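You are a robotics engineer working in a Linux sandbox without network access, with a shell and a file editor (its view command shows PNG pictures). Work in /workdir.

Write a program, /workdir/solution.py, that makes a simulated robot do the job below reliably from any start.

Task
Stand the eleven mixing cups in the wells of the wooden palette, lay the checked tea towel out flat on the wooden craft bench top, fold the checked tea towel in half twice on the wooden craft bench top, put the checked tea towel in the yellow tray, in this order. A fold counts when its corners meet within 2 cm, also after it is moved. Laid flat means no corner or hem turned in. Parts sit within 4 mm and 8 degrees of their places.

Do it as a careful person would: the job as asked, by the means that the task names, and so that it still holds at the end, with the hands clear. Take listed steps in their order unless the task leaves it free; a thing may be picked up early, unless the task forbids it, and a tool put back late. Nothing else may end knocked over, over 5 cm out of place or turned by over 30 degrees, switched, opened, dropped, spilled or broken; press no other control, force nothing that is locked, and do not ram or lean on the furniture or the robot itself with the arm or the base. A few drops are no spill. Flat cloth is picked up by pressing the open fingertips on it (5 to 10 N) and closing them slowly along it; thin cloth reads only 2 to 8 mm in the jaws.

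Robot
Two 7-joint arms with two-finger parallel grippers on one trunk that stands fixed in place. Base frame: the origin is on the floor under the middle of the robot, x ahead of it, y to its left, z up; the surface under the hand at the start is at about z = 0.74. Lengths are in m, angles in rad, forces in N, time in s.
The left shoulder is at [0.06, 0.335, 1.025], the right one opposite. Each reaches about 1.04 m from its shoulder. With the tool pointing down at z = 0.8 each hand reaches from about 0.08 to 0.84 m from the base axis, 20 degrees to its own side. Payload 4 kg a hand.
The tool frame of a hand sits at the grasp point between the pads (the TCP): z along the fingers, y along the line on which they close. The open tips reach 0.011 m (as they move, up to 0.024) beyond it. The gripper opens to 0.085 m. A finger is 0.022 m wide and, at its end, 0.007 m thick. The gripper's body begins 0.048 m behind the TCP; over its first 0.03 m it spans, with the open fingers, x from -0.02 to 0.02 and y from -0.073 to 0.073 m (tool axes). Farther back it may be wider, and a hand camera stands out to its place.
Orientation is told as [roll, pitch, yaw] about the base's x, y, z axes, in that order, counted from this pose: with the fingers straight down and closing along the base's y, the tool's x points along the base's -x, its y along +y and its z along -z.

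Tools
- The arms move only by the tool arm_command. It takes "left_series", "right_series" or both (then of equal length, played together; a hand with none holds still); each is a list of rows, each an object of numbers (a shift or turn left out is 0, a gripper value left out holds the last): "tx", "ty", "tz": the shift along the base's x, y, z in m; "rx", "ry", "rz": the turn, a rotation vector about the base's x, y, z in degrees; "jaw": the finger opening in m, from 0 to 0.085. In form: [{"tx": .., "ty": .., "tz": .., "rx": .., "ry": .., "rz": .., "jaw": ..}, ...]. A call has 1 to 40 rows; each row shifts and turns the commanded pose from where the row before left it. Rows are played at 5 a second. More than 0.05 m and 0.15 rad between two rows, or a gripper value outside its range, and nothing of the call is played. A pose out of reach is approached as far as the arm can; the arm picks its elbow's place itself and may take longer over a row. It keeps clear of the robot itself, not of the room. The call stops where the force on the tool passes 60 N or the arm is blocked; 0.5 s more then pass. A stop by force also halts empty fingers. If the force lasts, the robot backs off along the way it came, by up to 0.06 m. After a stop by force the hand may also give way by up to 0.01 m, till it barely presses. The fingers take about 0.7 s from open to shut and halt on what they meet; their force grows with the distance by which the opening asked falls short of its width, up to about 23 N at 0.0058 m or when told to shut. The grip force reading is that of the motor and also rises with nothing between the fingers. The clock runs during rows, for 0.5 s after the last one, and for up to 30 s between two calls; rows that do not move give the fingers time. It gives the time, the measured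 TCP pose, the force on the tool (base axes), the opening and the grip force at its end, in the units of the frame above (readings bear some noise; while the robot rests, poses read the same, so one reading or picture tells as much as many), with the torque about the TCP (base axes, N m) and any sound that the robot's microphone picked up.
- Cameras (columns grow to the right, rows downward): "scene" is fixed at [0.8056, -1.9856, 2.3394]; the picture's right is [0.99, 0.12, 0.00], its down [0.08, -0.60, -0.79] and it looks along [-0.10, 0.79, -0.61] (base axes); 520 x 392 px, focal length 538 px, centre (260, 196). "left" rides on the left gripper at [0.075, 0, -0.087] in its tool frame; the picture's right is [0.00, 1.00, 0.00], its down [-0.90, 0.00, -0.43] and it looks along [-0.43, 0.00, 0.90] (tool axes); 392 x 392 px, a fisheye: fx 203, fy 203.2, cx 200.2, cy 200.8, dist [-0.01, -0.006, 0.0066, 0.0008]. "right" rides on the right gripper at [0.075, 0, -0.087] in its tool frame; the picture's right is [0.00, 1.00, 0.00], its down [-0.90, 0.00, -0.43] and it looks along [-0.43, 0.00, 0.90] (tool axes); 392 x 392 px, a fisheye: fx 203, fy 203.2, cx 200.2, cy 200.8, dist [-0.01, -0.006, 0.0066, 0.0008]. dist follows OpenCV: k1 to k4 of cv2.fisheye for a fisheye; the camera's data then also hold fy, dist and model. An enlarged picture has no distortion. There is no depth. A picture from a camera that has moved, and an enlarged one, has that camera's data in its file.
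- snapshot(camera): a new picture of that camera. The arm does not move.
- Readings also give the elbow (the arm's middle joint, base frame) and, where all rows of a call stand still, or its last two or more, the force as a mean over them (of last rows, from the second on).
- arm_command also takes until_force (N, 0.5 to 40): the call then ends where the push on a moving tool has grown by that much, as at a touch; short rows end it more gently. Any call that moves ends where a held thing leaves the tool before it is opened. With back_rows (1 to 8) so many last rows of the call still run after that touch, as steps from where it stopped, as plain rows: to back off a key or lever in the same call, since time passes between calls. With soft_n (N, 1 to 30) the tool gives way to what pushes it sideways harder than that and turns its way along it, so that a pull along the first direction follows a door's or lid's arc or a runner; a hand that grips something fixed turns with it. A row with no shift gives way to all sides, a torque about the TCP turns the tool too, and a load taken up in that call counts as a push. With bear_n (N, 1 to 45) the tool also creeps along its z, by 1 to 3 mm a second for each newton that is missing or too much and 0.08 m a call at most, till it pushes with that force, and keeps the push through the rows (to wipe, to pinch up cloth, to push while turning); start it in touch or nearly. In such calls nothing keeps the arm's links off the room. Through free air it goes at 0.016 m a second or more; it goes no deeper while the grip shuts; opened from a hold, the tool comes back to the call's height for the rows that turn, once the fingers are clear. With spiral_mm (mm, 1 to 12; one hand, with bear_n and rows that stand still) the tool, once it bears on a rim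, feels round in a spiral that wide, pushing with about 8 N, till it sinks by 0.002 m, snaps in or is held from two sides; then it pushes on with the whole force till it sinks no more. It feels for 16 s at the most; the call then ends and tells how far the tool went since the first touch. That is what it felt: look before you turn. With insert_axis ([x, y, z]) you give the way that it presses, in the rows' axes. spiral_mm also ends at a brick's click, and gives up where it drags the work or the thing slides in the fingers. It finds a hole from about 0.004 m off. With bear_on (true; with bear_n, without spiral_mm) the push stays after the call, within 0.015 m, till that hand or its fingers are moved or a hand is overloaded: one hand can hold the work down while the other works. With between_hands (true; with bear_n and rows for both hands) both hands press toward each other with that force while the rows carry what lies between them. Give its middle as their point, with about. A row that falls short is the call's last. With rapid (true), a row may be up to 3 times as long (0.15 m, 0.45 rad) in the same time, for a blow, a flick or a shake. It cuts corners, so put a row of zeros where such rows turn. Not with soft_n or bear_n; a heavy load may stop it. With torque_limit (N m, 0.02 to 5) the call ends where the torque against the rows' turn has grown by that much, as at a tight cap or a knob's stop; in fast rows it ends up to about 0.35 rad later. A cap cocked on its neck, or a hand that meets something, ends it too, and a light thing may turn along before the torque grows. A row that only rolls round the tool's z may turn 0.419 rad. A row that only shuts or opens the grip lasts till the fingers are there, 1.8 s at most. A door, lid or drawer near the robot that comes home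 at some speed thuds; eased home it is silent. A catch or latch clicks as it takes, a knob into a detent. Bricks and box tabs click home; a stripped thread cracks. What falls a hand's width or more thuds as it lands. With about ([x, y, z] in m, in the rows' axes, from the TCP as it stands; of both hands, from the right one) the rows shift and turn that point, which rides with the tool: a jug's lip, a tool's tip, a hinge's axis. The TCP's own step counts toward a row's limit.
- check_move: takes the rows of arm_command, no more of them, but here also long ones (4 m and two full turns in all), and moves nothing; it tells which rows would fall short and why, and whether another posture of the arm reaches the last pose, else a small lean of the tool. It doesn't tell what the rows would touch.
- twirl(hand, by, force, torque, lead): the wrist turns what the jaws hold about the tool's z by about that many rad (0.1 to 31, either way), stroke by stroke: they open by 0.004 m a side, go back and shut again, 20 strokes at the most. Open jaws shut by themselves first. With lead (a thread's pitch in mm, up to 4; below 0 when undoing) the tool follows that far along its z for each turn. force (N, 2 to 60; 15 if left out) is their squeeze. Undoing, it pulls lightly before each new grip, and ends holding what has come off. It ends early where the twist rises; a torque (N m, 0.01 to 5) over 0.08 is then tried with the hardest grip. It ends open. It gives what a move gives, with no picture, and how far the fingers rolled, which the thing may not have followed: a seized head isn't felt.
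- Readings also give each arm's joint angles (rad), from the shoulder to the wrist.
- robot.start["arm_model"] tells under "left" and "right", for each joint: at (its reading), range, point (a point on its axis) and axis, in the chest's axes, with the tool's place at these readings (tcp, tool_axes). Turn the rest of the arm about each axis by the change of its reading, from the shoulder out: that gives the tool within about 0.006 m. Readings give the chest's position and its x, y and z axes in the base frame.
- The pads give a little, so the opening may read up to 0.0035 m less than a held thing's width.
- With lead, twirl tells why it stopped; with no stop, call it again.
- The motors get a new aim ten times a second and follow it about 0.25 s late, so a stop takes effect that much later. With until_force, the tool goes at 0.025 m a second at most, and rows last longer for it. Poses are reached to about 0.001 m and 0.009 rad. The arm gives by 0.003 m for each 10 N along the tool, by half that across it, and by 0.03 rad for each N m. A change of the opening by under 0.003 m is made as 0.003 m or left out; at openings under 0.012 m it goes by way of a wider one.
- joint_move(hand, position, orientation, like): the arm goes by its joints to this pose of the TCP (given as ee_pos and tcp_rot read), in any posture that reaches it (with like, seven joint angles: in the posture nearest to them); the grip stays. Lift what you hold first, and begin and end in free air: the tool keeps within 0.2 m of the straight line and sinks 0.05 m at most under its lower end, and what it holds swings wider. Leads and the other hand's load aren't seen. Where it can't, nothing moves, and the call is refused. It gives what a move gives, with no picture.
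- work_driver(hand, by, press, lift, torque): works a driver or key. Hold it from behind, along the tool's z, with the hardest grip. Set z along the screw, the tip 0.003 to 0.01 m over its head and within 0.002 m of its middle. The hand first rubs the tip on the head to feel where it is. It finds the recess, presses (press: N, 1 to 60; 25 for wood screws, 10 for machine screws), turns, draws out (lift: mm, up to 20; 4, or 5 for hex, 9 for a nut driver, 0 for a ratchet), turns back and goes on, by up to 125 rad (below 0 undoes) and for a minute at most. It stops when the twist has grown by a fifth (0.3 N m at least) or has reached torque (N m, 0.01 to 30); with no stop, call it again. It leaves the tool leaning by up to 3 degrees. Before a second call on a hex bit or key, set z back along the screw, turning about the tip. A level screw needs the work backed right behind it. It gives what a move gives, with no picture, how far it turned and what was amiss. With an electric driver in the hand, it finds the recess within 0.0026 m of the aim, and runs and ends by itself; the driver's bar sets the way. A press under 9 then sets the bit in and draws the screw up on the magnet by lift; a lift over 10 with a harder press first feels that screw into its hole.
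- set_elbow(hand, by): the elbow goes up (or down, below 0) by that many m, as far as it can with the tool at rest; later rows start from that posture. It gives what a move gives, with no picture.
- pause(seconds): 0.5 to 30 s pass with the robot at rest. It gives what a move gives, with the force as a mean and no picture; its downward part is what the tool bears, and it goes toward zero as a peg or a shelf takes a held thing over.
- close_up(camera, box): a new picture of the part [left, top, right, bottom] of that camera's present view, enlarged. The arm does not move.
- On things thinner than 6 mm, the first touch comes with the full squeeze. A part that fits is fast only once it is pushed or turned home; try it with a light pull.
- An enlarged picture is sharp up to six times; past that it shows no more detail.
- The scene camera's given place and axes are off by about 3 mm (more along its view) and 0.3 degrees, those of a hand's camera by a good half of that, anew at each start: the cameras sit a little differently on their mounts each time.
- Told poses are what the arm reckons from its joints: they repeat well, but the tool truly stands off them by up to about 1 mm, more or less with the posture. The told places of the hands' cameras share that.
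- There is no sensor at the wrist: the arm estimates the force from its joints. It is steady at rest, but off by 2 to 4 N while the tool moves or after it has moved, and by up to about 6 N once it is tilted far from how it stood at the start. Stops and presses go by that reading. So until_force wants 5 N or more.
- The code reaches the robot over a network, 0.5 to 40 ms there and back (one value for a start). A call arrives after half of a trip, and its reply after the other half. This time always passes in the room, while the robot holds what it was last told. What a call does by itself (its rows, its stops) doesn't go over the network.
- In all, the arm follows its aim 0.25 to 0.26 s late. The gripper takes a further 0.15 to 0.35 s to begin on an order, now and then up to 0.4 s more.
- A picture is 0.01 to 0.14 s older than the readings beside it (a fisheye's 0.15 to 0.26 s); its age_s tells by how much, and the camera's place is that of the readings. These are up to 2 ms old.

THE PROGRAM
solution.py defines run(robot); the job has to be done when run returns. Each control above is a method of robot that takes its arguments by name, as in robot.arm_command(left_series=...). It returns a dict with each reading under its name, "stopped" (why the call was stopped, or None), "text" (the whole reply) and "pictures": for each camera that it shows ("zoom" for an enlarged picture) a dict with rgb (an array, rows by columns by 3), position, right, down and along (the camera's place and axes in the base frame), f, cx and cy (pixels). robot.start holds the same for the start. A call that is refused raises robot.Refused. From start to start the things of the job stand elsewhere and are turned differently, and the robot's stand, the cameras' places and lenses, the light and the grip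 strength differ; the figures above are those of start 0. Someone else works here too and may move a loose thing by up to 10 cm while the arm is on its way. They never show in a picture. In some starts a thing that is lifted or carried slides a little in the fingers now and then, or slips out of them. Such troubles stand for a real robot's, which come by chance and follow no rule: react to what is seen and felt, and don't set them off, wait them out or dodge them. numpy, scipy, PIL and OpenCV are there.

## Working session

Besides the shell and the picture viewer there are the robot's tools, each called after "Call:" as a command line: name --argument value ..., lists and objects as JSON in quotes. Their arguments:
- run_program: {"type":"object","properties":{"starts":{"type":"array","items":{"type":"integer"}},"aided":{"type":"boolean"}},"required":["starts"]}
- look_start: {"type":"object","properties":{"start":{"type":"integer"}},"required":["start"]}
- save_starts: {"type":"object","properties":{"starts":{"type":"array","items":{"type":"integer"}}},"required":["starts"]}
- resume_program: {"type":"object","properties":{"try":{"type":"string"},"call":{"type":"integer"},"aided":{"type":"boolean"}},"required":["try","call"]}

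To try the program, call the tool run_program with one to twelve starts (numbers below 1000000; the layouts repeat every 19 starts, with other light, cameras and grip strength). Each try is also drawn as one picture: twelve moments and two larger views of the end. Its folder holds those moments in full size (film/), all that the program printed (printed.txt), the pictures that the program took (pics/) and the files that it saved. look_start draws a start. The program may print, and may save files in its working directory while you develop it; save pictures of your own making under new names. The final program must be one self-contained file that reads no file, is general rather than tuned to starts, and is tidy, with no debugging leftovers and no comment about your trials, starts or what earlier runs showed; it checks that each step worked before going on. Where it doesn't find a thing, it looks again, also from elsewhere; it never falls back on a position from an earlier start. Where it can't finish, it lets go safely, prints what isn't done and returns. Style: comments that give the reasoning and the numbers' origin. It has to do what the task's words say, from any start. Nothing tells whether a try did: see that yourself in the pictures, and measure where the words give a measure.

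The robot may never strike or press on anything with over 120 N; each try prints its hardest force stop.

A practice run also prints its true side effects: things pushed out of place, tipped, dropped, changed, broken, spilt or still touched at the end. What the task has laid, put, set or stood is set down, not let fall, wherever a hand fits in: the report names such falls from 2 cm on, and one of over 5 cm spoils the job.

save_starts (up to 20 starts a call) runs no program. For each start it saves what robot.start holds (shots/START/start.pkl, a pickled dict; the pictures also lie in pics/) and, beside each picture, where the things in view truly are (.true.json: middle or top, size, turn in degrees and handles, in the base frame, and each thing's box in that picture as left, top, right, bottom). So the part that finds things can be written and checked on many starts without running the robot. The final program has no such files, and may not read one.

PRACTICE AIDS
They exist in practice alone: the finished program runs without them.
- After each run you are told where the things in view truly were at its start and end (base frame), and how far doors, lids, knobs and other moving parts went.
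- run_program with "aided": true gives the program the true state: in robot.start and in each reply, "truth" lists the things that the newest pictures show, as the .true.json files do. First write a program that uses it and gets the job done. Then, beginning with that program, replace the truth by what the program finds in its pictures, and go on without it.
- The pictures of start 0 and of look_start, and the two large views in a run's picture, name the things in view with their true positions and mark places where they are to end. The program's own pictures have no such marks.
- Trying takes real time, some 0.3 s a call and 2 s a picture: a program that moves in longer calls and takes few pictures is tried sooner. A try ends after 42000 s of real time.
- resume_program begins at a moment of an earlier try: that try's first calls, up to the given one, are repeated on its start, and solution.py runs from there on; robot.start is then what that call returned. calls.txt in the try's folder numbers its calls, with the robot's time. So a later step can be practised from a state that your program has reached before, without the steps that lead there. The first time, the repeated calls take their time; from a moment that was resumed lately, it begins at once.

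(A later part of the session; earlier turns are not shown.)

```bash
cd /workdir && cat src/p7*.py src/p8*.py
```

```text
# ----------------------------------------------------------------------------------------
# Handling the towel
# ----------------------------------------------------------------------------------------

PINCH_FORCE = 9       # the upper end of the 5 to 10 N that flat cloth wants
PLEAT_OPENING = 0.04  # a narrower pinch raises too little cloth, a wider one bunches it
CORNER_INSET = 0.035  # a corner pinched within 2.5 cm of its point may stay creased for good
LEAST_SPAN = 0.21     # at 0.185 m the two cameras touch
LEAST_CLEARANCE = 0.015
HEM_FLAP = 0.052      # from the hem to the inner finger; the outer one is just on the cloth


@dataclass
class Lane:
    """The free strip of bench between the board and the tray."""
    edge_x: float
    right_y: float
    tray: Rectangle

    @property
    def left_y(self):
        return self.tray.corners[:, 1].min()

    @property
    def middle(self):
        return np.array([self.place(TOWEL_LENGTH)[0], (self.right_y + self.left_y) / 2])

    def place(self, depth):
        """Where the flat towel's centre belongs if it measures `depth` along x: clear of the
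        bench's edge and the robot, within reach of upright hands, and next to the board."""
        spare = (TOWEL_LENGTH - depth) / 4
        return np.array([max(self.edge_x + 0.025, 0.36) + spare + depth / 2,
                         self.right_y + 0.04 + TOWEL_LENGTH / 2])

    def has_room(self, point):
        """Whether a finger can come down here, on the bench or in the tray."""
        in_lane = self.right_y + 0.01 < point[1] < self.left_y + 0.1 and point[0] > self.edge_x + 0.008
        from_tray = self.tray.outside(point)
        return from_tray < -0.018 or (in_lane and from_tray > 0.015)


@dataclass
class Grip:
    """Where a hand pinches up a pleat."""
    hand: str
    point: np.ndarray
    along: np.ndarray   # the pleat's direction; the cloth hangs straight if it faces the other hand
    inward: np.ndarray  # from the hem into the cloth; zero where there is no hem to go by
    opening: float
    flap: float = 0.0   # the cloth between the hem and the inner finger
    heading: float = None  # if the hand is to keep it; else it turns to face the other hand
    lean: int = 0       # towards the heading, as far as the reach allows
    top: float = 0.0    # how high the cloth may be piled there
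    step: float = 0.0   # how much higher the inner finger stands than the outer one
    sway: tuple = (0.0, 0.0)    # by how many degrees, and which way, the wrist swings once it has lifted
    travel: tuple = (0.0, 0.0)  # how far it is to slide, for which it needs reach too

    @classmethod
    def on_hem(cls, hand, hem_point, along, cloth_point, opening, flap):
        """One finger behind the other as seen from the hem."""
        inward = np.sign(cross(along, cloth_point - hem_point)) * direction(bearing(along) + 90)
        return cls(hand, hem_point + (flap - opening / 2) * inward, along, inward, opening, flap)

    @classmethod
    def on_tip(cls, hand, tip, inward, depth=0.055, opening=0.055):
        """Crosswise, this far in from a tip. Wide open, it takes hold of any number of layers."""
        return cls(hand, tip.point + depth * inward, inward, np.zeros(2), opening, top=0.1 * depth)

    @classmethod
    def on_corner(cls, hand, corner, inset):
        if not corner.real:
            return cls.on_tip(hand, corner, corner.inward, 0.05)
        along, across = corner.hems
        return cls.on_hem(hand, corner.point + inset * along, along, corner.point + across,
                          PLEAT_OPENING, HEM_FLAP)

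    @property
    def shut(self):
        """Where the two tips meet."""
        return self.point + self.opening / 2 * self.inward

    def fingers(self):
        """Where the two open tips come down."""
        out = (self.opening + FINGER_THICKNESS) / 2 * direction(bearing(self.along) + 90)
        return self.point + [out, -out]

    def headings(self):
        """The heading for pinching, and the one that turns the pleat to the other hand. The
        camera goes on the inner side unless the wrist's range of 175 degrees forbids it."""
        if self.heading is not None:
            return self.heading, self.heading
        for flip in (0, 180):
            facing = (flip - 90) * SIDE[self.hand]
            heading = wrap(bearing(self.along) + flip, facing)
            if abs(heading - azimuth(self.hand, self.point)) < 155:
                break
        return heading, facing

    def pose(self, height):
        """With the open tips this high over the bench. Both tips must press alike, so the hand
        may lean only about the line on which they close."""
        heading = self.headings()[0]
        roll = Rotation.from_rotvec(np.arctan2(self.step, self.opening) * np.cross(at_height(self.inward, 0), UP))
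        for lean in sorted(range(-30, 35, 5), key=lambda lean: abs(lean - self.lean)):
            z = BENCH_Z + height + self.step / 2 + FINGER_WIDTH / 2 * abs(direction(lean)[1])
            axes = roll.as_matrix() @ tool_axes(tool_pose(np.zeros(3), heading, lean))
            pose = pose_of(at_height(self.point, z) - tip_length(self.opening) * axes[:, 2], axes, heading)
            if in_reach(self.hand, pose) and in_reach(self.hand, shifted(pose, *self.travel)):
                return pose
        raise Trouble(f"the {self.hand} hand cannot pinch at {np.round(self.point, 2)}")


class Ridge:
    """A pleat right across the towel, which both hands move as one piece and lay along a way."""

    def __init__(self, grips, line, way):
        self.grips, self.way = grips, way
        self.middle = (grips[0].shut + grips[1].shut) / 2
        # Its line turns square to the way; in doubt so that the left hand comes to the left.
        angle = wrap(bearing(line), wrap(bearing(grips[0].point - grips[1].point), 90), 180)
        self.turn = wrap(bearing(way) + 90, 90 + 0.7 * (angle - 90), 180) - angle

    def pose(self, grip, middle, height, tilt=0.0, turned=1.0):
        """At a station: the middle between the fingertips, their height, how far the crest is
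        tilted forwards, and how much of the turn is made."""
        turn = Rotation.from_euler("z", turned * self.turn, degrees=True)
        roll, sway = Rotation.from_rotvec(np.cross(UP, at_height(
            [tilt * self.way, np.multiply(turned, grip.sway)], 0)), degrees=True)
        axes = (roll * turn * sway).as_matrix() @ tool_axes(tool_pose(np.zeros(3), grip.heading, grip.lean))
        corner = np.abs(axes[2, :2]) @ (FINGER_WIDTH / 2, FINGER_THICKNESS * bool(grip.step))
        tip = at_height(middle, BENCH_Z + height + corner) + turn.apply(at_height(grip.shut - self.middle, 0))
        return pose_of(tip - axes @ SHUT_TIP, axes, grip.heading + turned * self.turn)

    def paths(self, stations):
        return {grip.hand: [self.pose(grip, *station) for station in stations] for grip in self.grips}

    def can_follow(self, stations):
        """The last joint ends at 175 degrees, and it must spin where the wrist is nearly straight."""
        for station in stations:
            poses = {grip.hand: self.pose(grip, *station) for grip in self.grips}
            bends, twists = np.transpose([wrist_angles(hand, pose) for hand, pose in poses.items()])
            if bends.min() < 10 or np.abs(twists).max() > 155 or clearance(poses) < LEAST_CLEARANCE \
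                    or not all(in_reach(hand, pose) for hand, pose in poses.items()):
                return False
        return True


class ClothHands:
    """What the hands can do with the towel."""

    def __init__(self, eyes, lane):
        self.eyes, self.arms, self.lane = eyes, eyes.arms, lane
        self.held = {}
        self.track = lane.middle[1]  # the y between the hands while they hold the towel spread
        self.drawn = None  # the way in which it was drawn out, if one hand put it down last

    def rest(self, hand):
        self.arms.move({hand: resting_pose(hand, -90 * SIDE[hand])}, rapid=True)

    def look(self, spot=None, height=0.43, z=CLOTH_Z):
        """A sharp top view of the whole towel, which is searched for if it is not at the spot.
        The right camera is the calibrated one, but only the left one gets over the tray."""
        lane = self.lane
        search = [lane.middle, lane.tray.centre, lane.middle - [0, 0.3], lane.middle + [0.2, 0]]
        spot = search.pop(0) if spot is None else spot
        for centred in (False, True):
            view = None
            while view is None:
                hand = "left" if spot[1] > lane.left_y - 0.05 else "right"
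                hand = OTHER[hand] if hand in self.held else hand
                poses = {hand: viewing_pose(hand, spot, height, -90 * SIDE[hand])}
                if not self.held:
                    poses[OTHER[hand]] = resting_pose(OTHER[hand], 90 * SIDE[hand])
                self.arms.move(poses, jaw=JAW_MAX, rapid=True)
                pictures = [self.eyes.snapshot(hand)]
                try:
                    view = TowelView(pictures, (lane.edge_x - 0.02, spot[1] - 0.4),
                                     (1.0, spot[1] + 0.4), lane.edge_x)
                except OutOfSight:
                    if self.held or not search:
                        raise
                    spot = search.pop(0)
            low, high = view.edge.min(axis=0) - 0.025, view.edge.max(axis=0) + 0.025
            if self.held or centred or not view.cut_off.any():
                break
            spot = (low + high + view.edge[view.cut_off].mean(axis=0)) / 3
        pictures += self.eyes.tiles(hand, low, high, z)
        view = TowelView(pictures, low, high, lane.edge_x, z)
        dev_towel(view, pictures, lane)  # DEV
        return view

    def glance(self, hand, spot):
        """A top view of the towel around a spot, from where the hand is."""
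        low, high, z = spot - 0.08, spot + 0.08, CLOTH_Z + LAYER
        pictures = [self.eyes.close_up(hand, low, high, z)]
        view = TowelView(pictures, low, high, self.lane.edge_x, z)
        dump('glance', pictures=pictures, low=low, high=high, edge_x=self.lane.edge_x); DEV['n'] -= 1; show('glance', view, [(view.edge, (255, 0, 0))])  # DEV
        return view

    def can_pinch(self, grips, onward=None):
        """Whether the hands can take these grips, and go on along paths."""
        try:
            paths = {grip.hand: [grip.pose(0.09), grip.pose(0.0)] for grip in grips}
        except Trouble:
            return False
        poses = {hand: self.arms.aim[hand] for hand in self.held}
        poses.update({hand: path[-1] for hand, path in paths.items()})
        if len(poses) == 2 and clearance(poses) < LEAST_CLEARANCE:
            return False
        for hand, path in (onward or {}).items():
            paths[hand] += path
        fingers = np.vstack([grip.fingers() for grip in grips])
        return all(map(self.lane.has_room, fingers)) and self.arms.can_move(paths)

    def approach(self, grips):
        self.arms.move({grip.hand: grip.pose(0.09) for grip in grips}, rapid=True,
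                       jaw={grip.hand: grip.opening for grip in grips})
        self.arms.move({grip.hand: [grip.pose(grip.top + height) for height in (0.025, 0.012, 0.005)]
                        for grip in grips})

    def slide(self, grips, *shifts):
        """Press the open tips on the cloth and slide it: it clings to them better than to the
        bench. Each of the shifts holds one vector for each grip, counted from its start."""
        self.approach(grips)
        hands = [grip.hand for grip in grips]
        self.arms.set_jaws(hands, *[grips[0].opening] * 3, bear_n=6)
        self.arms.move({hand: [shifted(self.arms.aim[hand], *shift) for shift in path]
                        for hand, *path in zip(hands, *shifts)}, step=0.015, bear_n=6)
        log('slid', [self.arms.force(h) for h in hands])  # DEV
        self.arms.shift(hands, z=0.08)

    def press_tip(self, corner):
        """Stroke the shut fingers outwards over a corner whose tip stands up, and press it down."""
        hand = "left" if corner.point[1] > self.lane.middle[1] else "right"
        grip = Grip(hand, corner.point + 0.032 * corner.inward, direction(bearing(corner.inward) + 90),
                    np.zeros(2), 0.0, travel=-0.024 * corner.inward)
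        log('== press', corner.point)  # DEV
        self.rest(OTHER[hand])
        if self.can_pinch([grip]):
            self.approach([grip])
            self.arms.shift([hand], *grip.travel, step=0.006)
            self.arms.set_jaws([hand], 0, 0, 0, bear_n=6)
            log('pressed', self.arms.force(hand), self.tip(hand))  # DEV
            self.arms.shift([hand], z=0.08)

    def gather(self, grips, gap):
        """Press the open tips on the cloth and shut them slowly to a gap. At a hem the hand moves
        inward as they shut, so that the inner finger stands still and pins the towel where it lies."""
        arms = self.arms
        self.approach(grips)
        steps = round((max(grip.opening for grip in grips) - gap) / 0.005)
        pressing = 6 + round(max(grip.top for grip in grips) / 0.003)  # it creeps 3 mm a row
        series = {}
        for grip in grips:
            widths = np.linspace(grip.opening, gap, steps + 1)[1:]
            # A row without any shift would wait a second for the fingers.
            shift = at_height(grip.inward * (grip.opening - gap) / 2 / steps, -0.0001)
            closing = [dict(zip(ROW_KEYS, shift.tolist()), jaw=width) for width in widths.tolist()]
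            series[f"{grip.hand}_series"] = [{"jaw": grip.opening}] * pressing + closing + [{"jaw": gap}] * 3
        stopped = arms.call("arm_command", **series, bear_n=PINCH_FORCE)["stopped"]
        for grip in grips:
            arms.resync(grip.hand)
        log('pinched', [(g.hand, g.point, arms.opening(g.hand), arms.force(g.hand), arms.aim[g.hand][2]) for g in grips])  # DEV
        if stopped:
            self.let_go(grip.hand for grip in grips)
            raise Slipped(stopped)

    def pinch(self, grips):
        """Take up a pleat with each grip."""
        arms = self.arms
        self.gather(grips, 0.0)
        self.held.update({grip.hand: grip for grip in grips})
        if any(g.step for g in grips): both_shots(arms, 'shut')  # DEV
        self.check_hold(0.0013)
        arms.shift([grip.hand for grip in grips], z=0.02, step=0.011)
        log('  lifted', [arms.opening(g.hand) for g in grips])  # DEV
        self.check_hold(0.0013)
        self.drawn = np.zeros(2)

    def check_hold(self, least=0.0005):
        """A full pleat keeps the jaws 1.5 mm or more apart; empty, they read 0."""
        for hand in self.held:
            if self.arms.opening(hand) < least:
                raise Slipped(f"the {hand} hand holds no cloth")

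    def let_go(self, hands):
        hands = list(hands)
        self.arms.set_jaws(hands, 0.055)
        for hand in hands:
            self.held.pop(hand, None)
        self.arms.shift(hands, z=0.08, step=0.025)
< truncated lines 292-457 >
...""
    chord, middle = hem.ends[0].point - hem.ends[1].point, hem.ends[0].point + hem.ends[1].point
    order = 1 if chord[1] - 0.3 * np.sign(middle[1]) * chord[0] > 0 else -1
    # A short stretch ends before the corner, so that its second end needs no inset.
    insets = CORNER_INSET, np.clip(hem.length - CORNER_INSET - LEAST_SPAN, 0, CORNER_INSET)
    for step in (order, -order):
        grips = [Grip.on_corner(*hold) for hold in zip(HANDS, hem.ends[::step], insets[::step])]
        apart = grips[0].point - grips[1].point
        if apart[1] > -0.3 * hem.length and np.linalg.norm(apart) > LEAST_SPAN - 0.005:
            yield grips


def way_to_lay(grips):
    """The way that leaves the same side of the towel up, so that the held hem falls forward."""
    left, right = grips
    return 1 if cross(left.point - right.point, left.inward + right.inward) > 0 else -1


def lay_by_hem(hands, hem, grips, over_edge=False):
    """Hung by one hem, the towel falls open, and it is then drawn on to the bench. All of it
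    comes to lie flat but for the hem in the hands."""
    left, right = grips
    way = 1 if over_edge else way_to_lay(grips)
    span = max(np.linalg.norm(left.point - right.point) - 0.004, LEAST_SPAN)
    # Where the hands hold only a part of the hem, the rest needs room beyond its second end.
    rest_side = np.sign((hem.ends[1].point - hem.ends[0].point) @ (left.point - right.point))
    hands.track = hands.lane.place(TOWEL_WIDTH)[1] - rest_side * hem.flat * (TOWEL_LENGTH - hem.length) / 3
    log('== by hem', round(span,3), way, [(g.opening, g.flap) for g in grips])  # DEV
    hands.pinch(grips)
    if left.flap and right.flap:
        hands.hang(way, span)
    else:  # a crumpled end may hide any length of hem
        span = hands.stretch(way)
    depth = TOWEL_WIDTH if span > TOWEL_WIDTH - 0.02 else TOWEL_LENGTH
    if over_edge:
        hands.draw_over_edge(span, depth)
    beyond = depth / 2 + SMOOTHING - max(left.flap, right.flap)
    hands.lay(way, span, depth, hands.lane.place(depth)[0] + way * beyond)


def lay_afresh(hands, view, misses, mendings):
    """Lay the towel by its best hem within reach, or after a miss by the next best; returns
    whether there is one. If it lay flat but for a corner, it goes over the bench's edge. A
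    picture does not tell to which side a tip is turned in, so the sides take turns."""
    options = [(hem, grips) for hem in view.hems[misses % 3:] for grips in hem_grips(hem)]
    if view.is_open:
        options.sort(key=lambda option: (not view.is_whole(option[0]),
                                         way_to_lay(option[1]) != (-1) ** mendings))
    for hem, grips in options:
        if hands.can_pinch(grips):
            lay_by_hem(hands, hem, grips, view.is_open and view.is_whole(hem))
            return True
    return False


def smooth(hands, view, flat):
    """Slide a nearly flat towel by the hem that lies best, so that the opposite one trails and
    rolls out; unlike a pinch, this leaves no crease. Returns whether it could be done."""
    if view.share < 0.62:
        return False
    for hem in view.hems:
        if not hem.flat or abs(hem.ends[0].hems[0][1]) < 0.9:
            continue
        breadth, depth = (TOWEL_LENGTH, TOWEL_WIDTH)[::1 if hem.length > 6.2 * CHECK else -1]
        along, across = hem.ends[0].hems
        square = np.array([[0, np.sign(along[1])], [np.sign(across[0]), 0]])
        goal = hands.lane.place(depth) - np.array([breadth, depth]) / 2 @ square
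        if hem.length < breadth - 0.01:  # it must be laid again, which is easiest where it is
            goal[1] = hem.ends[0].point[1]
        pull = (hem.ends[0].point - goal) @ square[1]
        if flat and pull < 0:
            continue
        if not flat:
            goal -= max(SMOOTHING - 0.01 - pull, 0) * square[1]
        along = unit(hem.ends[1].point - hem.ends[0].point)
        turn = np.transpose([along, unit(across - across @ along * along)]) @ square
        grips = first_in_reach(hands, (
            [replace(grip, travel=goal + (grip.point - hem.ends[0].point) @ turn - grip.point)
             for grip in grips] for grips in hem_grips(hem)))
        if grips and goal[0] > hands.lane.edge_x:
            log('== smooth', round(hem.length/CHECK,1), goal - hem.ends[0].point)  # DEV
            shifts = np.array([grip.travel for grip in grips])
            hands.slide(grips, shifts / 2 - 0.025 * square[0], shifts)
            return True
    return False


def take_heap(hands, view, misses):
    """By the tip that most likely is a corner, or after a miss by the next best."""
    def merit(tip):
        jut = tip.point - view.centre
        trailed = 0 if untouched else -jut @ hands.drawn
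        return 0.3 * tip.real - 0.15 * tip.misfit + np.linalg.norm(jut) + trailed

    log('== unravel', misses)  # DEV
    # The heap as it was found hides its corners up to 6 cm in from its tips. A narrow pinch
    # takes only the top layer, so that the rest can fall open, but it may miss.
    untouched = hands.drawn is None
    opening = PLEAT_OPENING + 0.015 * (misses % 2)
    if not untouched and not misses: opening = dev_choice('tipw')  # DEV
    options = [[Grip.on_tip(hand, tip, unit(view.centre - tip.point), 0.09 if untouched else 0.05, opening)]
               for tip in sorted(view.corners, key=merit, reverse=True)
               for hand in (HANDS if tip.point[1] > view.centre[1] else HANDS[::-1])]
    grips = first_in_reach(hands, options[misses % 6 // 2 * 2:] + options)
    if not grips:
        raise Trouble("no tip of the towel is within reach")
    hands.rest(OTHER[grips[0].hand])
    hands.pinch(grips)


def unravel(hands):
    """Make the towel in one hand show a hem. Its lowest point is a corner, and stretched
    between the hand and that corner it drops two more corners, with their hems. If it hangs
    too short for two hands, it is put down, to be taken by that corner next."""
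    (first,) = hands.held
    start, end = hands.trail(first)
    try:
        tips = hands.look((start + end) / 2, 0.33).corners
    except OutOfSight:
        tips = []
    tips.sort(key=lambda tip: tip.point @ unit(end - start) - 0.05 * tip.real)
    options = [Grip.on_tip(OTHER[first], tip, tip.inward, 0.055 - 0.01 * tip.real) for tip in tips[:2]]
    grips = first_in_reach(hands, ([grip] for grip in options if np.linalg.norm(
        at_height(grip.point, BENCH_Z) - hands.tip(first)) > LEAST_SPAN))
    if grips:
        hands.pinch(grips)
        hands.track = hands.lane.middle[1]
        hands.lay(1, hands.stretch(1), TOWEL_WIDTH, hands.lane.middle[0] + 0.13)
    else:
        log('== short', len(tips))  # DEV
        hands.rest(OTHER[first])
        hands.put_down(first)


def recover(hands):
    """After a failed step, free the hands. Returns whether the towel had to be put down."""
    for hand in sorted(hands.held, key=hands.arms.opening):
        if hands.arms.opening(hand) < 0.0005 or len(hands.held) == 2 or hands.tip(hand)[2] < BENCH_Z + 0.05:
            hands.let_go([hand])
    hanging = list(hands.held)
    for hand in hanging:
        hands.rest(OTHER[hand])
        hands.put_down(hand)
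    for hand in filter(hands.arms.is_flipped, HANDS):
        log('FLIPPED', hand)  # DEV
        hands.arms.go_home(hand)
    return bool(hanging)


def spread(hands):
    """Get the towel flat and into its place, and return the view of it."""
    misses = slides = mendings = 0
    pressed = False
    while hands.arms.time < TIME_LIMIT and misses < 12:
        try:
            if recover(hands):
                misses = 0
            view = hands.look()
            raised = [corner for corner in view.corners
                      if corner.real and view.shortfall(corner.point) > 0.0045]
            if view.is_open and raised and not pressed:
                pressed = True
                for corner in raised:
                    hands.press_tip(corner)
                continue
            # The very tip of a corner may keep a crease that no laying takes out.
            flat = lies_flat(view, FLAT_MISFIT + np.interp(mendings, [0, 5, 8], [0, 0.07, 0.2]))
            if flat:
                depth = sum(view.box.size) - view.box.leftward[1]
                if np.linalg.norm(view.centre - hands.lane.place(depth)) < 0.03 or slides > 2:
                    return view
            else: dev_budget()  # DEV
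            slides += 1
            if (flat or slides <= 1 + view.is_open) and smooth(hands, view, flat):
                continue
            slides, pressed = 0, False
            if not lay_afresh(hands, view, misses, mendings):
                take_heap(hands, view, misses)
                unravel(hands)
            misses, mendings = 0, mendings + view.is_open
        except Trouble as trouble:
            report(trouble)
            misses += 1
    raise Trouble("the towel does not lie flat")


def fold_once(hands, sheet):
    """Lift the towel by the centre line across its length, so that the halves hang against each
    other, and lay them down together: no hem is touched, and the pinched ridge becomes the fold.
    The strip comes to lie from left to right, straight before the robot, where both arms reach
    all of it."""
    inset, tilt, way = 0.04, 20, direction(0)
    ends = np.array([sheet.find((TOWEL_LENGTH / 2, across)) for across in (inset, TOWEL_WIDTH - inset)])
    line, hanging = ends.mean(axis=0), TOWEL_LENGTH / 2 - PLEAT_HEIGHT
    end = np.array([max(hands.lane.edge_x + 0.037, 0.37) + hanging,
                    max(hands.lane.right_y + TOWEL_WIDTH / 2 + 0.05, -0.025)])
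    start = end - (hanging + FOLD_DRAG) * way
    log('== fold 1', round(sheet.view.box.angle), (1000 * (ends - sheet.view.box.centre) @ sheet.axes[0]).round())  # DEV
    lifting = [(line + (0.15 + 0.85 * share) * (start - line), hanging + 0.035, share * tilt, share)
               for share in np.linspace(0, 1, 5)]
    # The way sets out shallow, so that the hems are brushed backwards as they touch and do not buckle.
    laying = [(point, height, tilt) for point, height in (
        (start + 0.02 * way, hanging + 0.006), (start + 0.08 * way, hanging - 0.025),
        (end - 0.05 * way, 0.03), (end - 0.025 * way, 0.012), (end, 0.006))]
    ridge = hands.plan_ridge(ends, PLEAT_OPENING, way, lifting + laying, 1)
    hands.pinch(ridge.grips)
    hands.carry(ridge.paths(lifting))
    hands.carry(ridge.paths(laying))
    hands.leave(way)
    # The half that hung behind lies on top. Counted from its other end, a hem's pattern is reversed.
    senses = [np.sign(direction(bearing(axis) + ridge.turn).sum()) for axis in sheet.axes]
    strip = replace(sheet, stripes=sheet.stripes * senses, size=sheet.size / (2, 1))
    return strip.seen_in(hands.look(end - (hanging - TOWEL_LENGTH / 4) * way, 0.35, CLOTH_Z + LAYER))


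def fold_again(hands, strip):
    """Towards the tray."""
    view, (away, left), way = strip.view, strip.axes, direction(90)
    reach, tilt, offset = dev_choice('reach'), dev_choice('tilt2'), dev_choice('offset')
    u, v = strip.axes @ (view.edge - view.centre).T
    middle = np.percentile(v[np.abs(u - u.min() - 0.035) < 0.015], [20, 80]).mean() - offset
    hem = view.centre + np.percentile(u[np.abs(v - middle) < 0.012], 25) * away + middle * left
    crest = strip.find((TOWEL_LENGTH / 2 - 0.028, TOWEL_WIDTH / 2))
    log('== fold 2', hem, crest, view.centre)  # DEV
    hanging = TOWEL_WIDTH / 2
    line = (hem + reach * away + crest) / 2
    end = np.array([line[0], max(hands.lane.right_y + 0.26, 0.0)])
    start = end - (hanging + FOLD_DRAG) * way
    lifting = [(line + (0.15 + 0.85 * share) * (start - line), hanging + 0.025, share * tilt, share)
               for share in np.linspace(0, 1, 5)]
    laying = [(point, height, tilt) for point, height in (
        (start + 0.02 * way, hanging), (start + 0.08 * way, hanging - 0.04),
        (end - 0.05 * way, 0.03), (end - 0.025 * way, 0.014), (end, 0.01))]

    def options():
        for sway, lean, near, turn in itertools.product((30, 20, 40), (-10, -20), HANDS[::-1], (-90, 90)):
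            grips = [replace(Grip.on_hem(near, hem, left, view.centre, 0.05, reach), step=0.0015, sway=-sway * away,
                             heading=bearing(away) + turn * SIDE[near]),
                     Grip(OTHER[near], crest, away, np.zeros(2), dev_choice('w2'), heading=bearing(away), lean=lean, sway=lean * away)]
            ridge = Ridge(grips[::SIDE[near]], away, way)
            if ridge.can_follow([(line, 0, 0, 0), *lifting, *laying]) \
                    and hands.can_pinch(ridge.grips, ridge.paths(lifting + laying)):
                log('  ridge', [(g.hand, g.point, round(g.heading), g.lean, g.sway) for g in grips])  # DEV
                yield ridge

    ridge = next(options(), None)
    if not ridge:
        raise Trouble("the two hands find no room on the strip")
    hands.pinch(ridge.grips)
    log_towel('lifted')  # DEV
    hands.carry(ridge.paths(lifting))
    hands.arms.settle(); both_shots(hands.arms, 'hang'); scene_shot(hands.arms, at_height(start, BENCH_Z + 0.09), 0.16)  # DEV
    hands.carry(ridge.paths(laying))
    hands.arms.settle(); both_shots(hands.arms, 'laid')  # DEV
    hands.leave(way)
    packet = replace(strip, size=strip.size / (1, 2))
    return packet.seen_in(hands.look(end - TOWEL_WIDTH / 4 * way, 0.3, CLOTH_Z + 3 * LAYER))


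def put_in_tray(hands, view):
    """Take the folded towel by its last fold and draw it low over the rim of the tray, which
    stands next to it: if it hung, its inner layers could slide out. That fold is a loop 2 cm
    high, and tilted fingers get under it and over it, where a pinch would shift the layers."""
    way, extent = view.box.leftward
    edge, tilt, opening = view.box.centre + extent / 2 * way, 35, 0.03
    log('== carry')  # DEV
    cosine, sine = direction(tilt)

    def wedge(depth, width, height=0.0):
        """The station with the upper fingertips this far in from the edge, the lower ones on the bench."""
        return edge - (depth - width / 2 * cosine) * way, height + (FINGER_THICKNESS + width / 2) * sine, tilt

    depth = dev_choice('depth3')
    taking = [wedge(0.012, opening, 0.06), wedge(0.012, opening),
              *(wedge(depth, share * opening) for share in (1.0, 0.65, 0.3))]
    end = hands.lane.tray.centre + (PACKET_SIZE[1] / 2 - 0.02) * way
    # Upright hands slacken the upper layers, which then ride on the lowest one.
    drawing = [(taking[-1][0], 0.016, 0), (edge, 0.05, 0), (end - 0.08 * way, 0.05, -5),
               (end - 0.02 * way, 0.03, -15), (end, 0.019, -15)]
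    ends = edge + (PACKET_SIZE[0] / 2 - 0.033) * np.outer([1, -1], direction(bearing(way) - 90))
    ridge = hands.plan_ridge(ends, opening, way, taking + drawing, -1)
    hands.clamp(ridge, taking)
    hands.carry(ridge.paths(drawing[:3])); hand_shot(hands.arms, 'left', 'over', (70, 100, 330, 360)); drawing = drawing[3:]  # DEV
    hands.carry(ridge.paths(drawing))
    hands.leave(way)
```

```bash
cd /workdir && sed -n 286,426p src/p7*.py; sed -n 1,32p src/p8*.py
```

```text
    def let_go(self, hands):
        hands = list(hands)
        self.arms.set_jaws(hands, 0.055)
        for hand in hands:
            self.held.pop(hand, None)
        self.arms.shift(hands, z=0.08, step=0.025)

    def holding_pose(self, hand, xy, height):
        return reaching_pose(hand, at_height(xy, BENCH_Z + height), self.held[hand].headings()[1], SHUT_TIP)

    def side_by_side(self, span, *stations):
        """Paths of both hands, a span apart, through stations given as (x, height)."""
        return {hand: [self.holding_pose(hand, (x, self.track + SIDE[hand] * span / 2), height)
                       for x, height in stations] for hand in HANDS}

    def plan_ridge(self, ends, opening, way, stations, left_flip):
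        """How to hold a ridge at its two ends: with the hands as upright as they can be if they
        are to take it through the stations without touching each other. A hand's flip is 1 with
        its camera towards the other hand, else -1."""
        for leans in sorted(itertools.product(range(0, 40, 10), repeat=2), key=np.linalg.norm):
            for order, *flips in itertools.product((1, -1), [left_flip], (1, -1)):
                grips = []
                for hand, point, lean, flip in zip(HANDS, ends[::order], leans, flips):
                    along = flip * unit(np.mean(ends, axis=0) - point)
                    heading = wrap(bearing(along), azimuth(hand, point))
                    grips.append(Grip(hand, point, along, np.zeros(2), opening,
                                      heading=heading, lean=flip * lean))
                ridge = Ridge(grips, ends[0] - ends[1], way)
                if ridge.can_follow([(ridge.middle, 0, 0, 0), *stations]) \
                        and self.can_pinch(grips, ridge.paths(stations)):
                    log('  ridge', [(g.hand, g.point, round(g.heading), g.lean) for g in grips])  # DEV
                    return ridge
        raise Trouble("the two hands find no room on the towel")

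    def clamp(self, ridge, stations):
        """Take a fold by its faces. The stations lead from above it down to the bench in front
        of it, on till it lies between the fingers, and on while they shut."""
        arms, opening = self.arms, ridge.grips[0].opening
        arms.move(ridge.paths(stations[:1]), jaw=opening, rapid=True)
        arms.move(ridge.paths(stations[1:-2]), step=0.008)
        hand_shot(arms, 'left', 'in', (110, 150, 290, 330)); log_towel('in')  # DEV
        for station, width in zip(stations[-2:], (0.6 * opening, 0.2 * opening)):
            arms.move(ridge.paths([station]), jaw=width)
        arms.set_jaws(HANDS, 0, 0)
        self.held = {grip.hand: grip for grip in ridge.grips}
        hand_shot(arms, 'left', 'shut', (110, 150, 290, 330)); log('clamped', [(arms.opening(h), arms.force(h)) for h in HANDS]); log_towel('shut')  # DEV
        self.check_hold(0.0013)

    def carry(self, paths):
        self.arms.move(paths, step=0.02)
        log('  tips', [self.tip(h) for h in self.held], [self.arms.opening(h) for h in self.held]); log_towel('carried')  # DEV
        self.check_hold()

    def leave(self, way, rise=0.025):
        """Open the jaws a little and draw the hands off along a way, so that what they held tips over that way."""
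        self.arms.set_jaws(HANDS, 0.03)
        self.held = {}
        self.arms.move({hand: [shifted(self.arms.aim[hand], *ahead * way, up)
                               for ahead, up in ((0.04, rise), (0.06, 0.09))] for hand in HANDS}, step=0.015)

    def tip(self, hand):
        pose = self.arms.pose(hand)
        return pose[:3] + tool_axes(pose) @ SHUT_TIP

    def span(self):
        return np.linalg.norm(self.tip("left") - self.tip("right"))

    def diagonal(self, hand):
        """The far and the near end of a hand's longest way across the lane."""
        side, y = SIDE[hand], self.lane.middle[1]
        return np.array([[0.74, y - 0.13 * side], [max(self.lane.edge_x + 0.03, 0.33), y + 0.22 * side]])

    def trail(self, hand):
        """Let the towel hang from one hand, so that a corner is lowest, and draw it across the
        lane on a shallow slope: friction rolls that corner out flat. Returns the way drawn."""
        start, end = self.diagonal(hand)
        clear = TOWEL_DIAGONAL + 0.01
        self.arms.move({hand: [self.holding_pose(hand, self.lane.middle, 0.3),
                               self.holding_pose(hand, start, clear)]})
        log_towel('hang')  # DEV
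        self.arms.move({hand: [self.holding_pose(hand, start, clear - 0.06),
                               self.holding_pose(hand, (start + end) / 2, 0.28),
                               self.holding_pose(hand, end, 0.13)]}, step=0.035)
        self.check_hold()
        return start, end

    def put_down(self, hand):
        """Draw the towel out on the bench at its full length, and let go."""
        far, near = self.diagonal(hand)
        self.arms.move({hand: [self.holding_pose(hand, near, 0.34),
                               self.holding_pose(hand, far + 0.1 * (near - far), 0.03)]})
        self.let_go([hand])
        self.drawn = unit(far - near)

    def hang(self, way, span):
        """Lift the towel clear with both hands, at the place from which it will be laid. The
        hands swing into line about their middle, so that they keep their distance."""
        middle = self.lane.middle[0]
        top = (middle - 0.24 if way > 0 else middle + 0.27, TOWEL_LENGTH)
        paths = self.side_by_side(span, (middle, 0.25), top)
        halfway = {hand: (self.arms.aim[hand] + paths[hand][0]) / 2 for hand in HANDS}
        apart = (halfway["left"] - halfway["right"])[:3]
        for hand in HANDS:
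            paths[hand].insert(0, shifted(halfway[hand], *SIDE[hand] * (span * unit(apart) - apart) / 2))
        self.arms.move(paths)
        self.check_hold()

    def stretch(self, way):
        """Hang the towel and draw it taut; returns a span at which it is just slack again."""
        self.hang(way, max(self.span() - 0.015, LEAST_SPAN))
        more = (TOWEL_DIAGONAL - self.span()) / 2
        self.arms.move({hand: self.holding_pose(hand, self.tip(hand)[:2] + [0, SIDE[hand] * more], TOWEL_LENGTH)
                        for hand in HANDS}, step=0.005, until_force=6)
        log('  stretched', self.span(), self.arms.force('left'), self.arms.force('right')); log_towel()  # DEV
        self.check_hold()
        return max(self.span() - 0.012, LEAST_SPAN)

    def draw_over_edge(self, span, depth):
        """Let the lower hem hang 4 cm below the bench top and draw it up over the near edge,
        which catches and opens a tip that is tucked under too tightly to roll out."""
        edge, low = self.lane.edge_x, depth - HEM_FLAP - 0.045
        out = (edge - 0.028, low + 0.07)
        drawing = self.side_by_side(span, out, (out[0], low), (edge + 0.035, low), (edge + 0.15, low + 0.01))
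        if self.arms.can_move(drawing):
            log('== edge')  # DEV
            self.arms.move(self.side_by_side(span, out), step=0.02)
            self.check_hold()
            self.arms.move(drawing, step=0.01)

    def lay(self, way, span, depth, end):
        """Lay down the towel, which hangs `depth` low, while the hands move to x = `end`: away
        from the robot (way 1) or towards it (way -1)."""
        start, _, z = self.tip("left")
        if all(grip.flap for grip in self.held.values()):  # going back a little spreads the flap
            last = [(end + way * 0.02, 0.028), (end + way * 0.01, 0.012), (end - way * 0.008, 0.004)]
        else:  # a corner may dangle under a hand, and is not to be creased
            last = [(end - way * 0.03, 0.03), (end, 0.018)]
        self.arms.move(self.side_by_side(span, (start, min(depth - 0.02, z - BENCH_Z)), *last), step=0.03)
        log_towel('laid')  # DEV
        self.check_hold()
        self.let_go(HANDS)
# ----------------------------------------------------------------------------------------
# Spreading and folding
# ----------------------------------------------------------------------------------------

SMOOTHING = 0.07  # rolls out a hem that is tucked under by half of that
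FOLD_DRAG = 0.10  # how much further the hands go than the hanging halves are long
PLEAT_HEIGHT = 0.4 * PLEAT_OPENING
PACKET_SIZE = (TOWEL_LENGTH / 2, TOWEL_WIDTH / 2)
FLAT_MISFIT = 0.18  # at a corner; one with its very tip turned in has 0.28 or more
TIME_LIMIT = 2400   # s; the job takes about 850 s, and folding afresh 350 s more


def lies_flat(view, misfit):
    """Whether all of the towel shows, each corner has its pattern and each hem its full length."""
    if not view.is_open:
        return False
    points = np.array([corner.point for corner in view.outer_corners])
    sides = np.sort(np.linalg.norm(np.roll(points, -1, axis=0) - points, axis=1))
    short = np.max(np.repeat([TOWEL_WIDTH, TOWEL_LENGTH], 2) - sides)
    log('sides', view.share, sides, [round(corner.misfit, 2) for corner in view.outer_corners])  # DEV
    return short < misfit / 20 and max(corner.misfit for corner in view.outer_corners) < misfit


def first_in_reach(hands, options):
    """The first set of grips that the hands can take."""
    return next(filter(hands.can_pinch, options), None)


def hem_grips(hem):
    """The ways to take a hem's ends with the arms uncrossed. For a hem that runs away from the
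    robot, the arm on its side of the lane has the most room at the near end."""
    chord, middle = hem.ends[0].point - hem.ends[1].point, hem.ends[0].point + hem.ends[1].point
```

```bash
cd /workdir && cat src/p0*.py src/p9*.py; cat dev/hooks.py; cat dev/y7.py dev/y3.py
```

```text
"""Stand eleven mixing cups in a palette, then spread, fold and put away a tea towel.

Everything is found with the two hand cameras: the scene camera stands somewhere else at
each start and may see next to nothing. Their pictures are projected onto level planes of
known height, which gives metric top views without any depth.

Lengths are in m, forces in N and angles in degrees, unless a comment says otherwise.
"""
import itertools
from dataclasses import dataclass, replace
from functools import cached_property

import cv2
import numpy as np
from scipy import ndimage
from scipy.optimize import least_squares, minimize
from scipy.spatial.transform import Rotation

HANDS = ("left", "right")
SIDE = {"left": 1, "right": -1}
OTHER = {"left": "right", "right": "left"}
UP = np.array([0.0, 0.0, 1.0])
BENCH_Z = 0.74  # from the robot's data sheet


class Trouble(Exception):
    """A step did not go as planned; the caller may look again and retry."""


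class Slipped(Trouble):
    """What a hand held has left its fingers."""


class OutOfSight(Trouble):
    """A picture does not show what it was taken for."""


def report(trouble):
    print(f"Trying again, because {trouble}.")
    log('TROUBLE', trouble)  # DEV


def unit(vector):
    vector = np.asarray(vector, float)
    return vector / max(np.linalg.norm(vector), 1e-12)


def direction(angle):
    """The level unit vector at this angle from the base's x."""
    return np.array([np.cos(np.radians(angle)), np.sin(np.radians(angle))])


def bearing(vector):
    return float(np.degrees(np.arctan2(vector[1], vector[0])))


def wrap(angle, about=0.0, period=360.0):
    """The equivalent of an angle that lies nearest to `about`."""
    return about + (angle - about + period / 2) % period - period / 2


def cross(a, b):
    return a[0] * b[1] - a[1] * b[0]


def at_height(xy, z):
    xy = np.asarray(xy, float)[..., :2]
    return np.concatenate([xy, np.full(xy.shape[:-1] + (1,), z)], axis=-1)


def climb(score, start, steps):
    """The parameters near `start` at which a score is highest; `steps` are the first strides."""
    simplex = np.vstack([np.zeros(len(steps)), np.eye(len(steps))])
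    best = minimize(lambda x: -score(start + x * steps), simplex[0], method="Nelder-Mead",
                    options={"initial_simplex": simplex, "xatol": 0.03, "fatol": 1.0})
    return start + best.x * steps
# ----------------------------------------------------------------------------------------
# The job
# ----------------------------------------------------------------------------------------

STEPS = STAND, SPREAD, FOLD, PUT_AWAY = ("stand the cups in the wells", "lay the towel out flat",
                                         "fold the towel twice", "put the towel in the tray")
LANE_WIDTH = TOWEL_LENGTH + 0.12  # at first there may be as little as 0.26 m
CORNER_GAP = 0.0175  # the 2 cm allowed, less the error of measuring it


class TowelJob:
    """The tray is slid aside to make room for the flat towel, and put back afterwards."""

    def __init__(self, eyes, board, edge_x, done):
        self.eyes, self.done = eyes, done
        eyes.arms.move({"right": resting_pose("right", 90)}, rapid=True)
        tray, _ = find_tray(eyes)
        self.lane = Lane(edge_x, board.corners[:, 1].max(), tray)
        self.hands = ClothHands(eyes, self.lane)
        self.tray_home = tray
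        left_y = max(self.lane.right_y + LANE_WIDTH, TOWEL_WIDTH / 2 + 0.04)
        spare = max(left_y + TRAY_SIZE[1] / 2 - tray.centre[1], 0)
        self.tray_aside = Rectangle(tray.centre + [0, spare], 0.0, TRAY_SIZE)

    def may_start_afresh(self):
        return self.eyes.arms.time < TIME_LIMIT - 500

    def move_tray(self, goal):
        recover(self.hands)
        self.hands.rest("right")
        tray, _ = find_tray(self.eyes, self.lane.tray.centre)
        self.lane.tray = slide_tray(self.eyes, tray, goal)

    def check_folds(self, packet):
        """A fold that is amiss cannot be mended. Only if there is no time to spread the towel
        afresh is it put away as it is."""
        self.done.discard(FOLD)
        log('RESULT est', round(1000 * packet.corner_gap(), 1))  # DEV
        if packet.fills_its_size() and packet.corner_gap() < CORNER_GAP:
            self.done.add(FOLD)
        elif self.may_start_afresh():
            raise Trouble("the corners of the folded towel do not meet")

    def check_in_tray(self, packet):
        tray = self.lane.tray
        packet = packet.seen_in(self.hands.look(tray.centre, 0.3, TRAY_FLOOR_Z + 4 * LAYER))
        log('in tray by', tray.outside(packet.view.edge).max())  # DEV
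        self.check_folds(packet)
        if tray.outside(packet.view.edge).max() > 0:
            raise Trouble("the towel is not all in the tray")

    def put_away(self, packet):
        view = packet.view
        beside = [view.box.centre[0], view.edge[:, 1].max() + 0.09 + TRAY_SIZE[1] / 2]
        self.move_tray(Rectangle(np.array(beside), 0.0, TRAY_SIZE))
        for _ in range(3):
            view = self.hands.look(view.centre, 0.3, CLOTH_Z + 3 * LAYER)
            self.check_folds(packet.seen_in(view))
            try:
                put_in_tray(self.hands, view)
                break
            except Slipped as trouble:
                report(trouble)
                recover(self.hands)
        self.check_in_tray(packet)
        self.move_tray(self.tray_home)
        self.check_in_tray(packet)
        self.done.add(PUT_AWAY)

    def attempt(self):
        self.done -= {SPREAD, FOLD}
        self.move_tray(self.tray_aside)
        view = spread(self.hands)
        log('FLAT')  # DEV
        if lies_flat(view, FLAT_MISFIT + 0.07):
            self.done.add(SPREAD)
        strip = fold_once(self.hands, TopLayer.of_flat(view))
        if not strip.fills_its_size():
            raise Trouble("the corners of the first fold do not meet")
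        packet = fold_again(self.hands, strip)
        self.check_folds(packet)
        self.put_away(packet)

    def do(self):
        for _ in range(10):
            try:
                self.attempt()
                return
            except Trouble as trouble:
                if not self.may_start_afresh():
                    print(f"Leaving the towel, because {trouble}.")
                    break
                report(trouble)
        self.done.discard(FOLD)
        self.move_tray(self.tray_home)


def withdraw(arms):
    """Set down whatever a hand may still hold, let go and clear the bench."""
    for hand in HANDS:
        try:
            if arms.opening(hand) > 0.0005 and arms.readings[f"{hand}_gripper_force"] > 5:
                height = arms.aim[hand][2] - BENCH_Z - tip_length(0.0)
                arms.shift([hand], z=0.01 - height, until_force=8)
                arms.set_jaws([hand], arms.opening(hand) + 0.012)
            arms.shift([hand], z=max(BENCH_Z + 0.2 - arms.aim[hand][2], 0.0))
        except Trouble as trouble:
            print(f"The {hand} hand stays where it is, because {trouble}.")


def run(robot):
    eyes = Eyes(Arms(robot))
    done = set()
    try:
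        for hand in reversed(HANDS):
            eyes.arms.go_home(hand)
            eyes.balance(hand)
        eyes.arms.move({"left": resting_pose("left")}, rapid=True)
        cups = CupJob(eyes)
        cups.do()
        dev_cups_result(eyes, cups)  # DEV
        done.add(STAND)
        towel = TowelJob(eyes, cups.board, cups.edge_x, done)
        DEV['towel'] = towel  # DEV
        towel.do()
        towel.hands.rest("left")
        done.discard(STAND)
        cups.do()  # the swinging towel may have brushed one
        dev_cups_result(eyes, cups)  # DEV
        done.add(STAND)
    except Trouble as trouble:
        print(f"Stopping, because {trouble}.")
        log('STOP', trouble)  # DEV
        withdraw(eyes.arms)
    for step in STEPS:
        print(f"{'Done' if step in done else 'NOT done'}: {step}.")
# ---- dev hooks ----
import time as _time, pickle as _pickle
_T0=_time.time(); _LOG=open('log.txt','a',buffering=1); DEV=dict(t=0,calls=0,truth=[],n=0)
np.set_printoptions(precision=4,suppress=True,linewidth=200,legacy='1.25')
def log(*a):
    print(f"[{DEV['calls']} {DEV['t']:.0f}s {_time.time()-_T0:.0f}r]",*[round(x,4) if isinstance(x,float) else x for x in a],file=_LOG)
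def dev_call(c,args,r):
    DEV['calls']+=1; DEV['t']=r.get('t',DEV['t'])
    if r.get('truth'): DEV['truth']=r['truth']
    x=[f'{k}: {v}' for k,v in r.items() if 'out of reach' in k or 'fall short' in k or 'sound' in k or 'hear' in k]
    if r.get('left_elbow',[0,0])[1]>max(DEV.get('el',0)+0.02,0.40): DEV['el']=r['left_elbow'][1]; log('  ELBOW y',DEV['el'])
    if r['stopped'] or x and c!='set_elbow': log('  !!',c,(r['stopped'] or '')[:110],*[s[:200] for s in x])
def true_thing(name):
    return next((t for t in DEV['truth'] if name in t['name']),None)
def log_towel(tag=''):
    t=true_thing('tea towel')
    if t: log('  TRUE',tag,t['own_corners'],t['lies_open'],t['top_z'])
def dump(tag,**data):
    DEV['n']+=1; _pickle.dump(dict(data,truth=DEV['truth']),open(f"d{DEV['n']:03d}_{tag}.pkl",'wb'))
def show(tag,view,lines=(),texts=()):
    DEV['n']+=1; im=view.rgb[...,::-1].copy()
    px=lambda p: np.round((np.asarray(p)[...,:2]-view.low)[...,::-1]/view.cell).astype(np.int32)
    for pts,col in lines: cv2.polylines(im,[px(pts)],False,col,1,cv2.LINE_AA)
    for p,s in texts:
        for col,th in(((0,0,0),3),((255,255,255),1)): cv2.putText(im,s,tuple(int(v) for v in np.minimum(px(p)+4,[im.shape[1]-8*len(s),im.shape[0]-3])),0,0.45,col,th)
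    cv2.imwrite(f"v{DEV['n']:03d}_{tag}_{DEV['calls']}.jpg",im)
def scene_shot(arms,p,r=0.3):
    try: scene_shot_(arms,p,r)
    except Exception as e: log('no scene shot',repr(e)[:60])
def scene_shot_(arms,p,r=0.3):
    if 'sc' not in DEV: DEV['sc']=arms.robot.start['pictures'].get('scene') or arms.call('snapshot',camera='scene')['pictures']['scene']
    c=DEV['sc']; u,v=project(c,p); w=c['f']*r/camera_coordinates(c,p)[2]
    rep=arms.call('close_up',camera='scene',box=[float(x) for x in(max(0,u-w*1.3),max(0,v-w),min(520,u+w*1.3),min(392,v+w))])
    DEV['n']+=1; cv2.imwrite(f"v{DEV['n']:03d}_scene_{DEV['calls']}.jpg",rep['pictures']['zoom']['rgb'][...,::-1])
def hand_shot(arms,h,tag,box=(110,130,290,310)):
    rep=arms.call('close_up',camera=h,box=np.clip(box,0,392).tolist())
    DEV['n']+=1; cv2.imwrite(f"v{DEV['n']:03d}_{tag}_{DEV['calls']}.jpg",rep['pictures']['zoom']['rgb'][...,::-1])
def dev_towel(view,pictures,lane,tag='towel'):
    dump(tag,pictures=pictures,low=view.low,high=view.xy[-1,-1],edge_x=lane.edge_x); DEV['n']-=1
    C=view.corners; t=true_thing('tea towel')
    L=[([k.point+0.02*k.hems[0],k.point,k.point+0.02*k.hems[1]],(0,160,0) if k.real else (0,255,255)) for k in C]
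    L+=[([e.point+0.006*e.hems[1] for e in h.ends],(255,128,0)) for h in view.hems]
    if t: L+=[([np.array(q[:2])+0.004*direction(a) for a in range(0,361,45)],(255,0,0)) for q in t['own_corners']]
    show(tag,view,L,[(k.point,f'{k.stripes.count(1)}:{k.misfit:.2f}') for k in C if k.misfit<0.45])
    log('look',[(k.point.round(3).tolist(),k.stripes.count(1),round(k.misfit,2)) for k in C if k.misfit<0.45],'hems',list({(id(h.ends[0])):round(h.length/CHECK,1) for h in view.hems[::-1]}.values())); log_towel()
import os as _os
START=int(__import__('re').findall(r'start(\d+)',_os.getcwd())[0]) if 'start' in _os.getcwd() else -1
RNG=np.random.default_rng(abs(START))
class OutOfTime(Exception): pass
def dev_budget():
    if _time.time()-_T0>DEV.get('budget',1e9): raise OutOfTime()
def true_cups(): return [t for t in DEV['truth'] if 'mixing' in t['name']]
def dev_true_cup(cup):
    T=sorted(true_cups(),key=lambda t:np.linalg.norm(t['centre']-cup.centre))
    if T: log('  ERR',((cup.centre-T[0]['centre'])*1000).round(1),round(cup.tilt),T[0]['tilt'])
def dev_gap(view,body,box):
    t=true_thing('tea towel'); g=None
    if t:
        C=np.array(t['own_corners']); D=np.linalg.norm(C[:,None]-C,axis=-1)*1000; g=np.sort(D[np.triu_indices(4,1)]).round()[[0,1] if view.share>0.4 else [0,2,5]]
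    log('RESULT',g,'share',round(view.share,3),'body',(body*1000).round(),'box',(box*1000).round())
def dev_cups_result(eyes,cups):
    if not DEV['truth']: return log('CUPS done')
    eyes.snapshot('right'); tp=true_thing('palette')
    W=well_centres(Rectangle(np.array(tp['centre'][:2]),tp['yaw'],PALETTE_SIZE) if tp else cups.palette); T=true_cups()
    log('CUPS',len(T),bool(tp),max(np.linalg.norm(t['centre'][:2]-W,axis=1).min() for t in T),sorted({t['centre'][2] for t in T}),max(t['tilt'] for t in T))
def both_shots(arms,tag):
    for h in HANDS: hand_shot(arms,h,tag,(100,120,300,320))
    log_towel(tag)
OPT=dict(reach=[0.037],offset=[0.012],w2=[0.04],tilt3=[35],depth3=[0.03,0.04],lay=[0,2],tipw=[0.04,0.055],tilt1=[20],tilt2=[25])
def dev_choice(k):
    o=OPT[k]; v=o[RNG.integers(len(o))]
    if len(o)>1: log('  VARIANT',k,v)
    return v

# towel only on the layouts with no cup in the lane (starts >= 600), else the whole job
_run=run
def run(robot):
    import traceback
    DEV['budget']=BUDGET
    try:
        if START>=600 and START%19 in (1,2,4,5,6,8,9,11,16,18):
            eyes=Eyes(Arms(robot))
            for h in HANDS[::-1]: eyes.arms.go_home(h); eyes.balance(h)
            eyes.arms.move({"left": resting_pose("left")}, rapid=True)
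            board,view=find_board(eyes)
            DEV['towel']=TowelJob(eyes,board,near_edge(view),set()); DEV['towel'].do()
        else: _run(robot)
        log('DONE')
        while _time.time()-_T0<BUDGET-1000: DEV['towel'].do()
    except OutOfTime: log('END budget')
    except Exception: log('CRASH',traceback.format_exc()); raise
BUDGET=4200

_run=run
def run(robot):
    import traceback
    DEV['budget']=BUDGET
    try:
        _run(robot); log('JOB END')
        while _time.time()-_T0<BUDGET-1800: DEV['towel'].do()
    except OutOfTime: log('END budget')
    except Exception: log('CRASH',traceback.format_exc()); raise
BUDGET=7000
```

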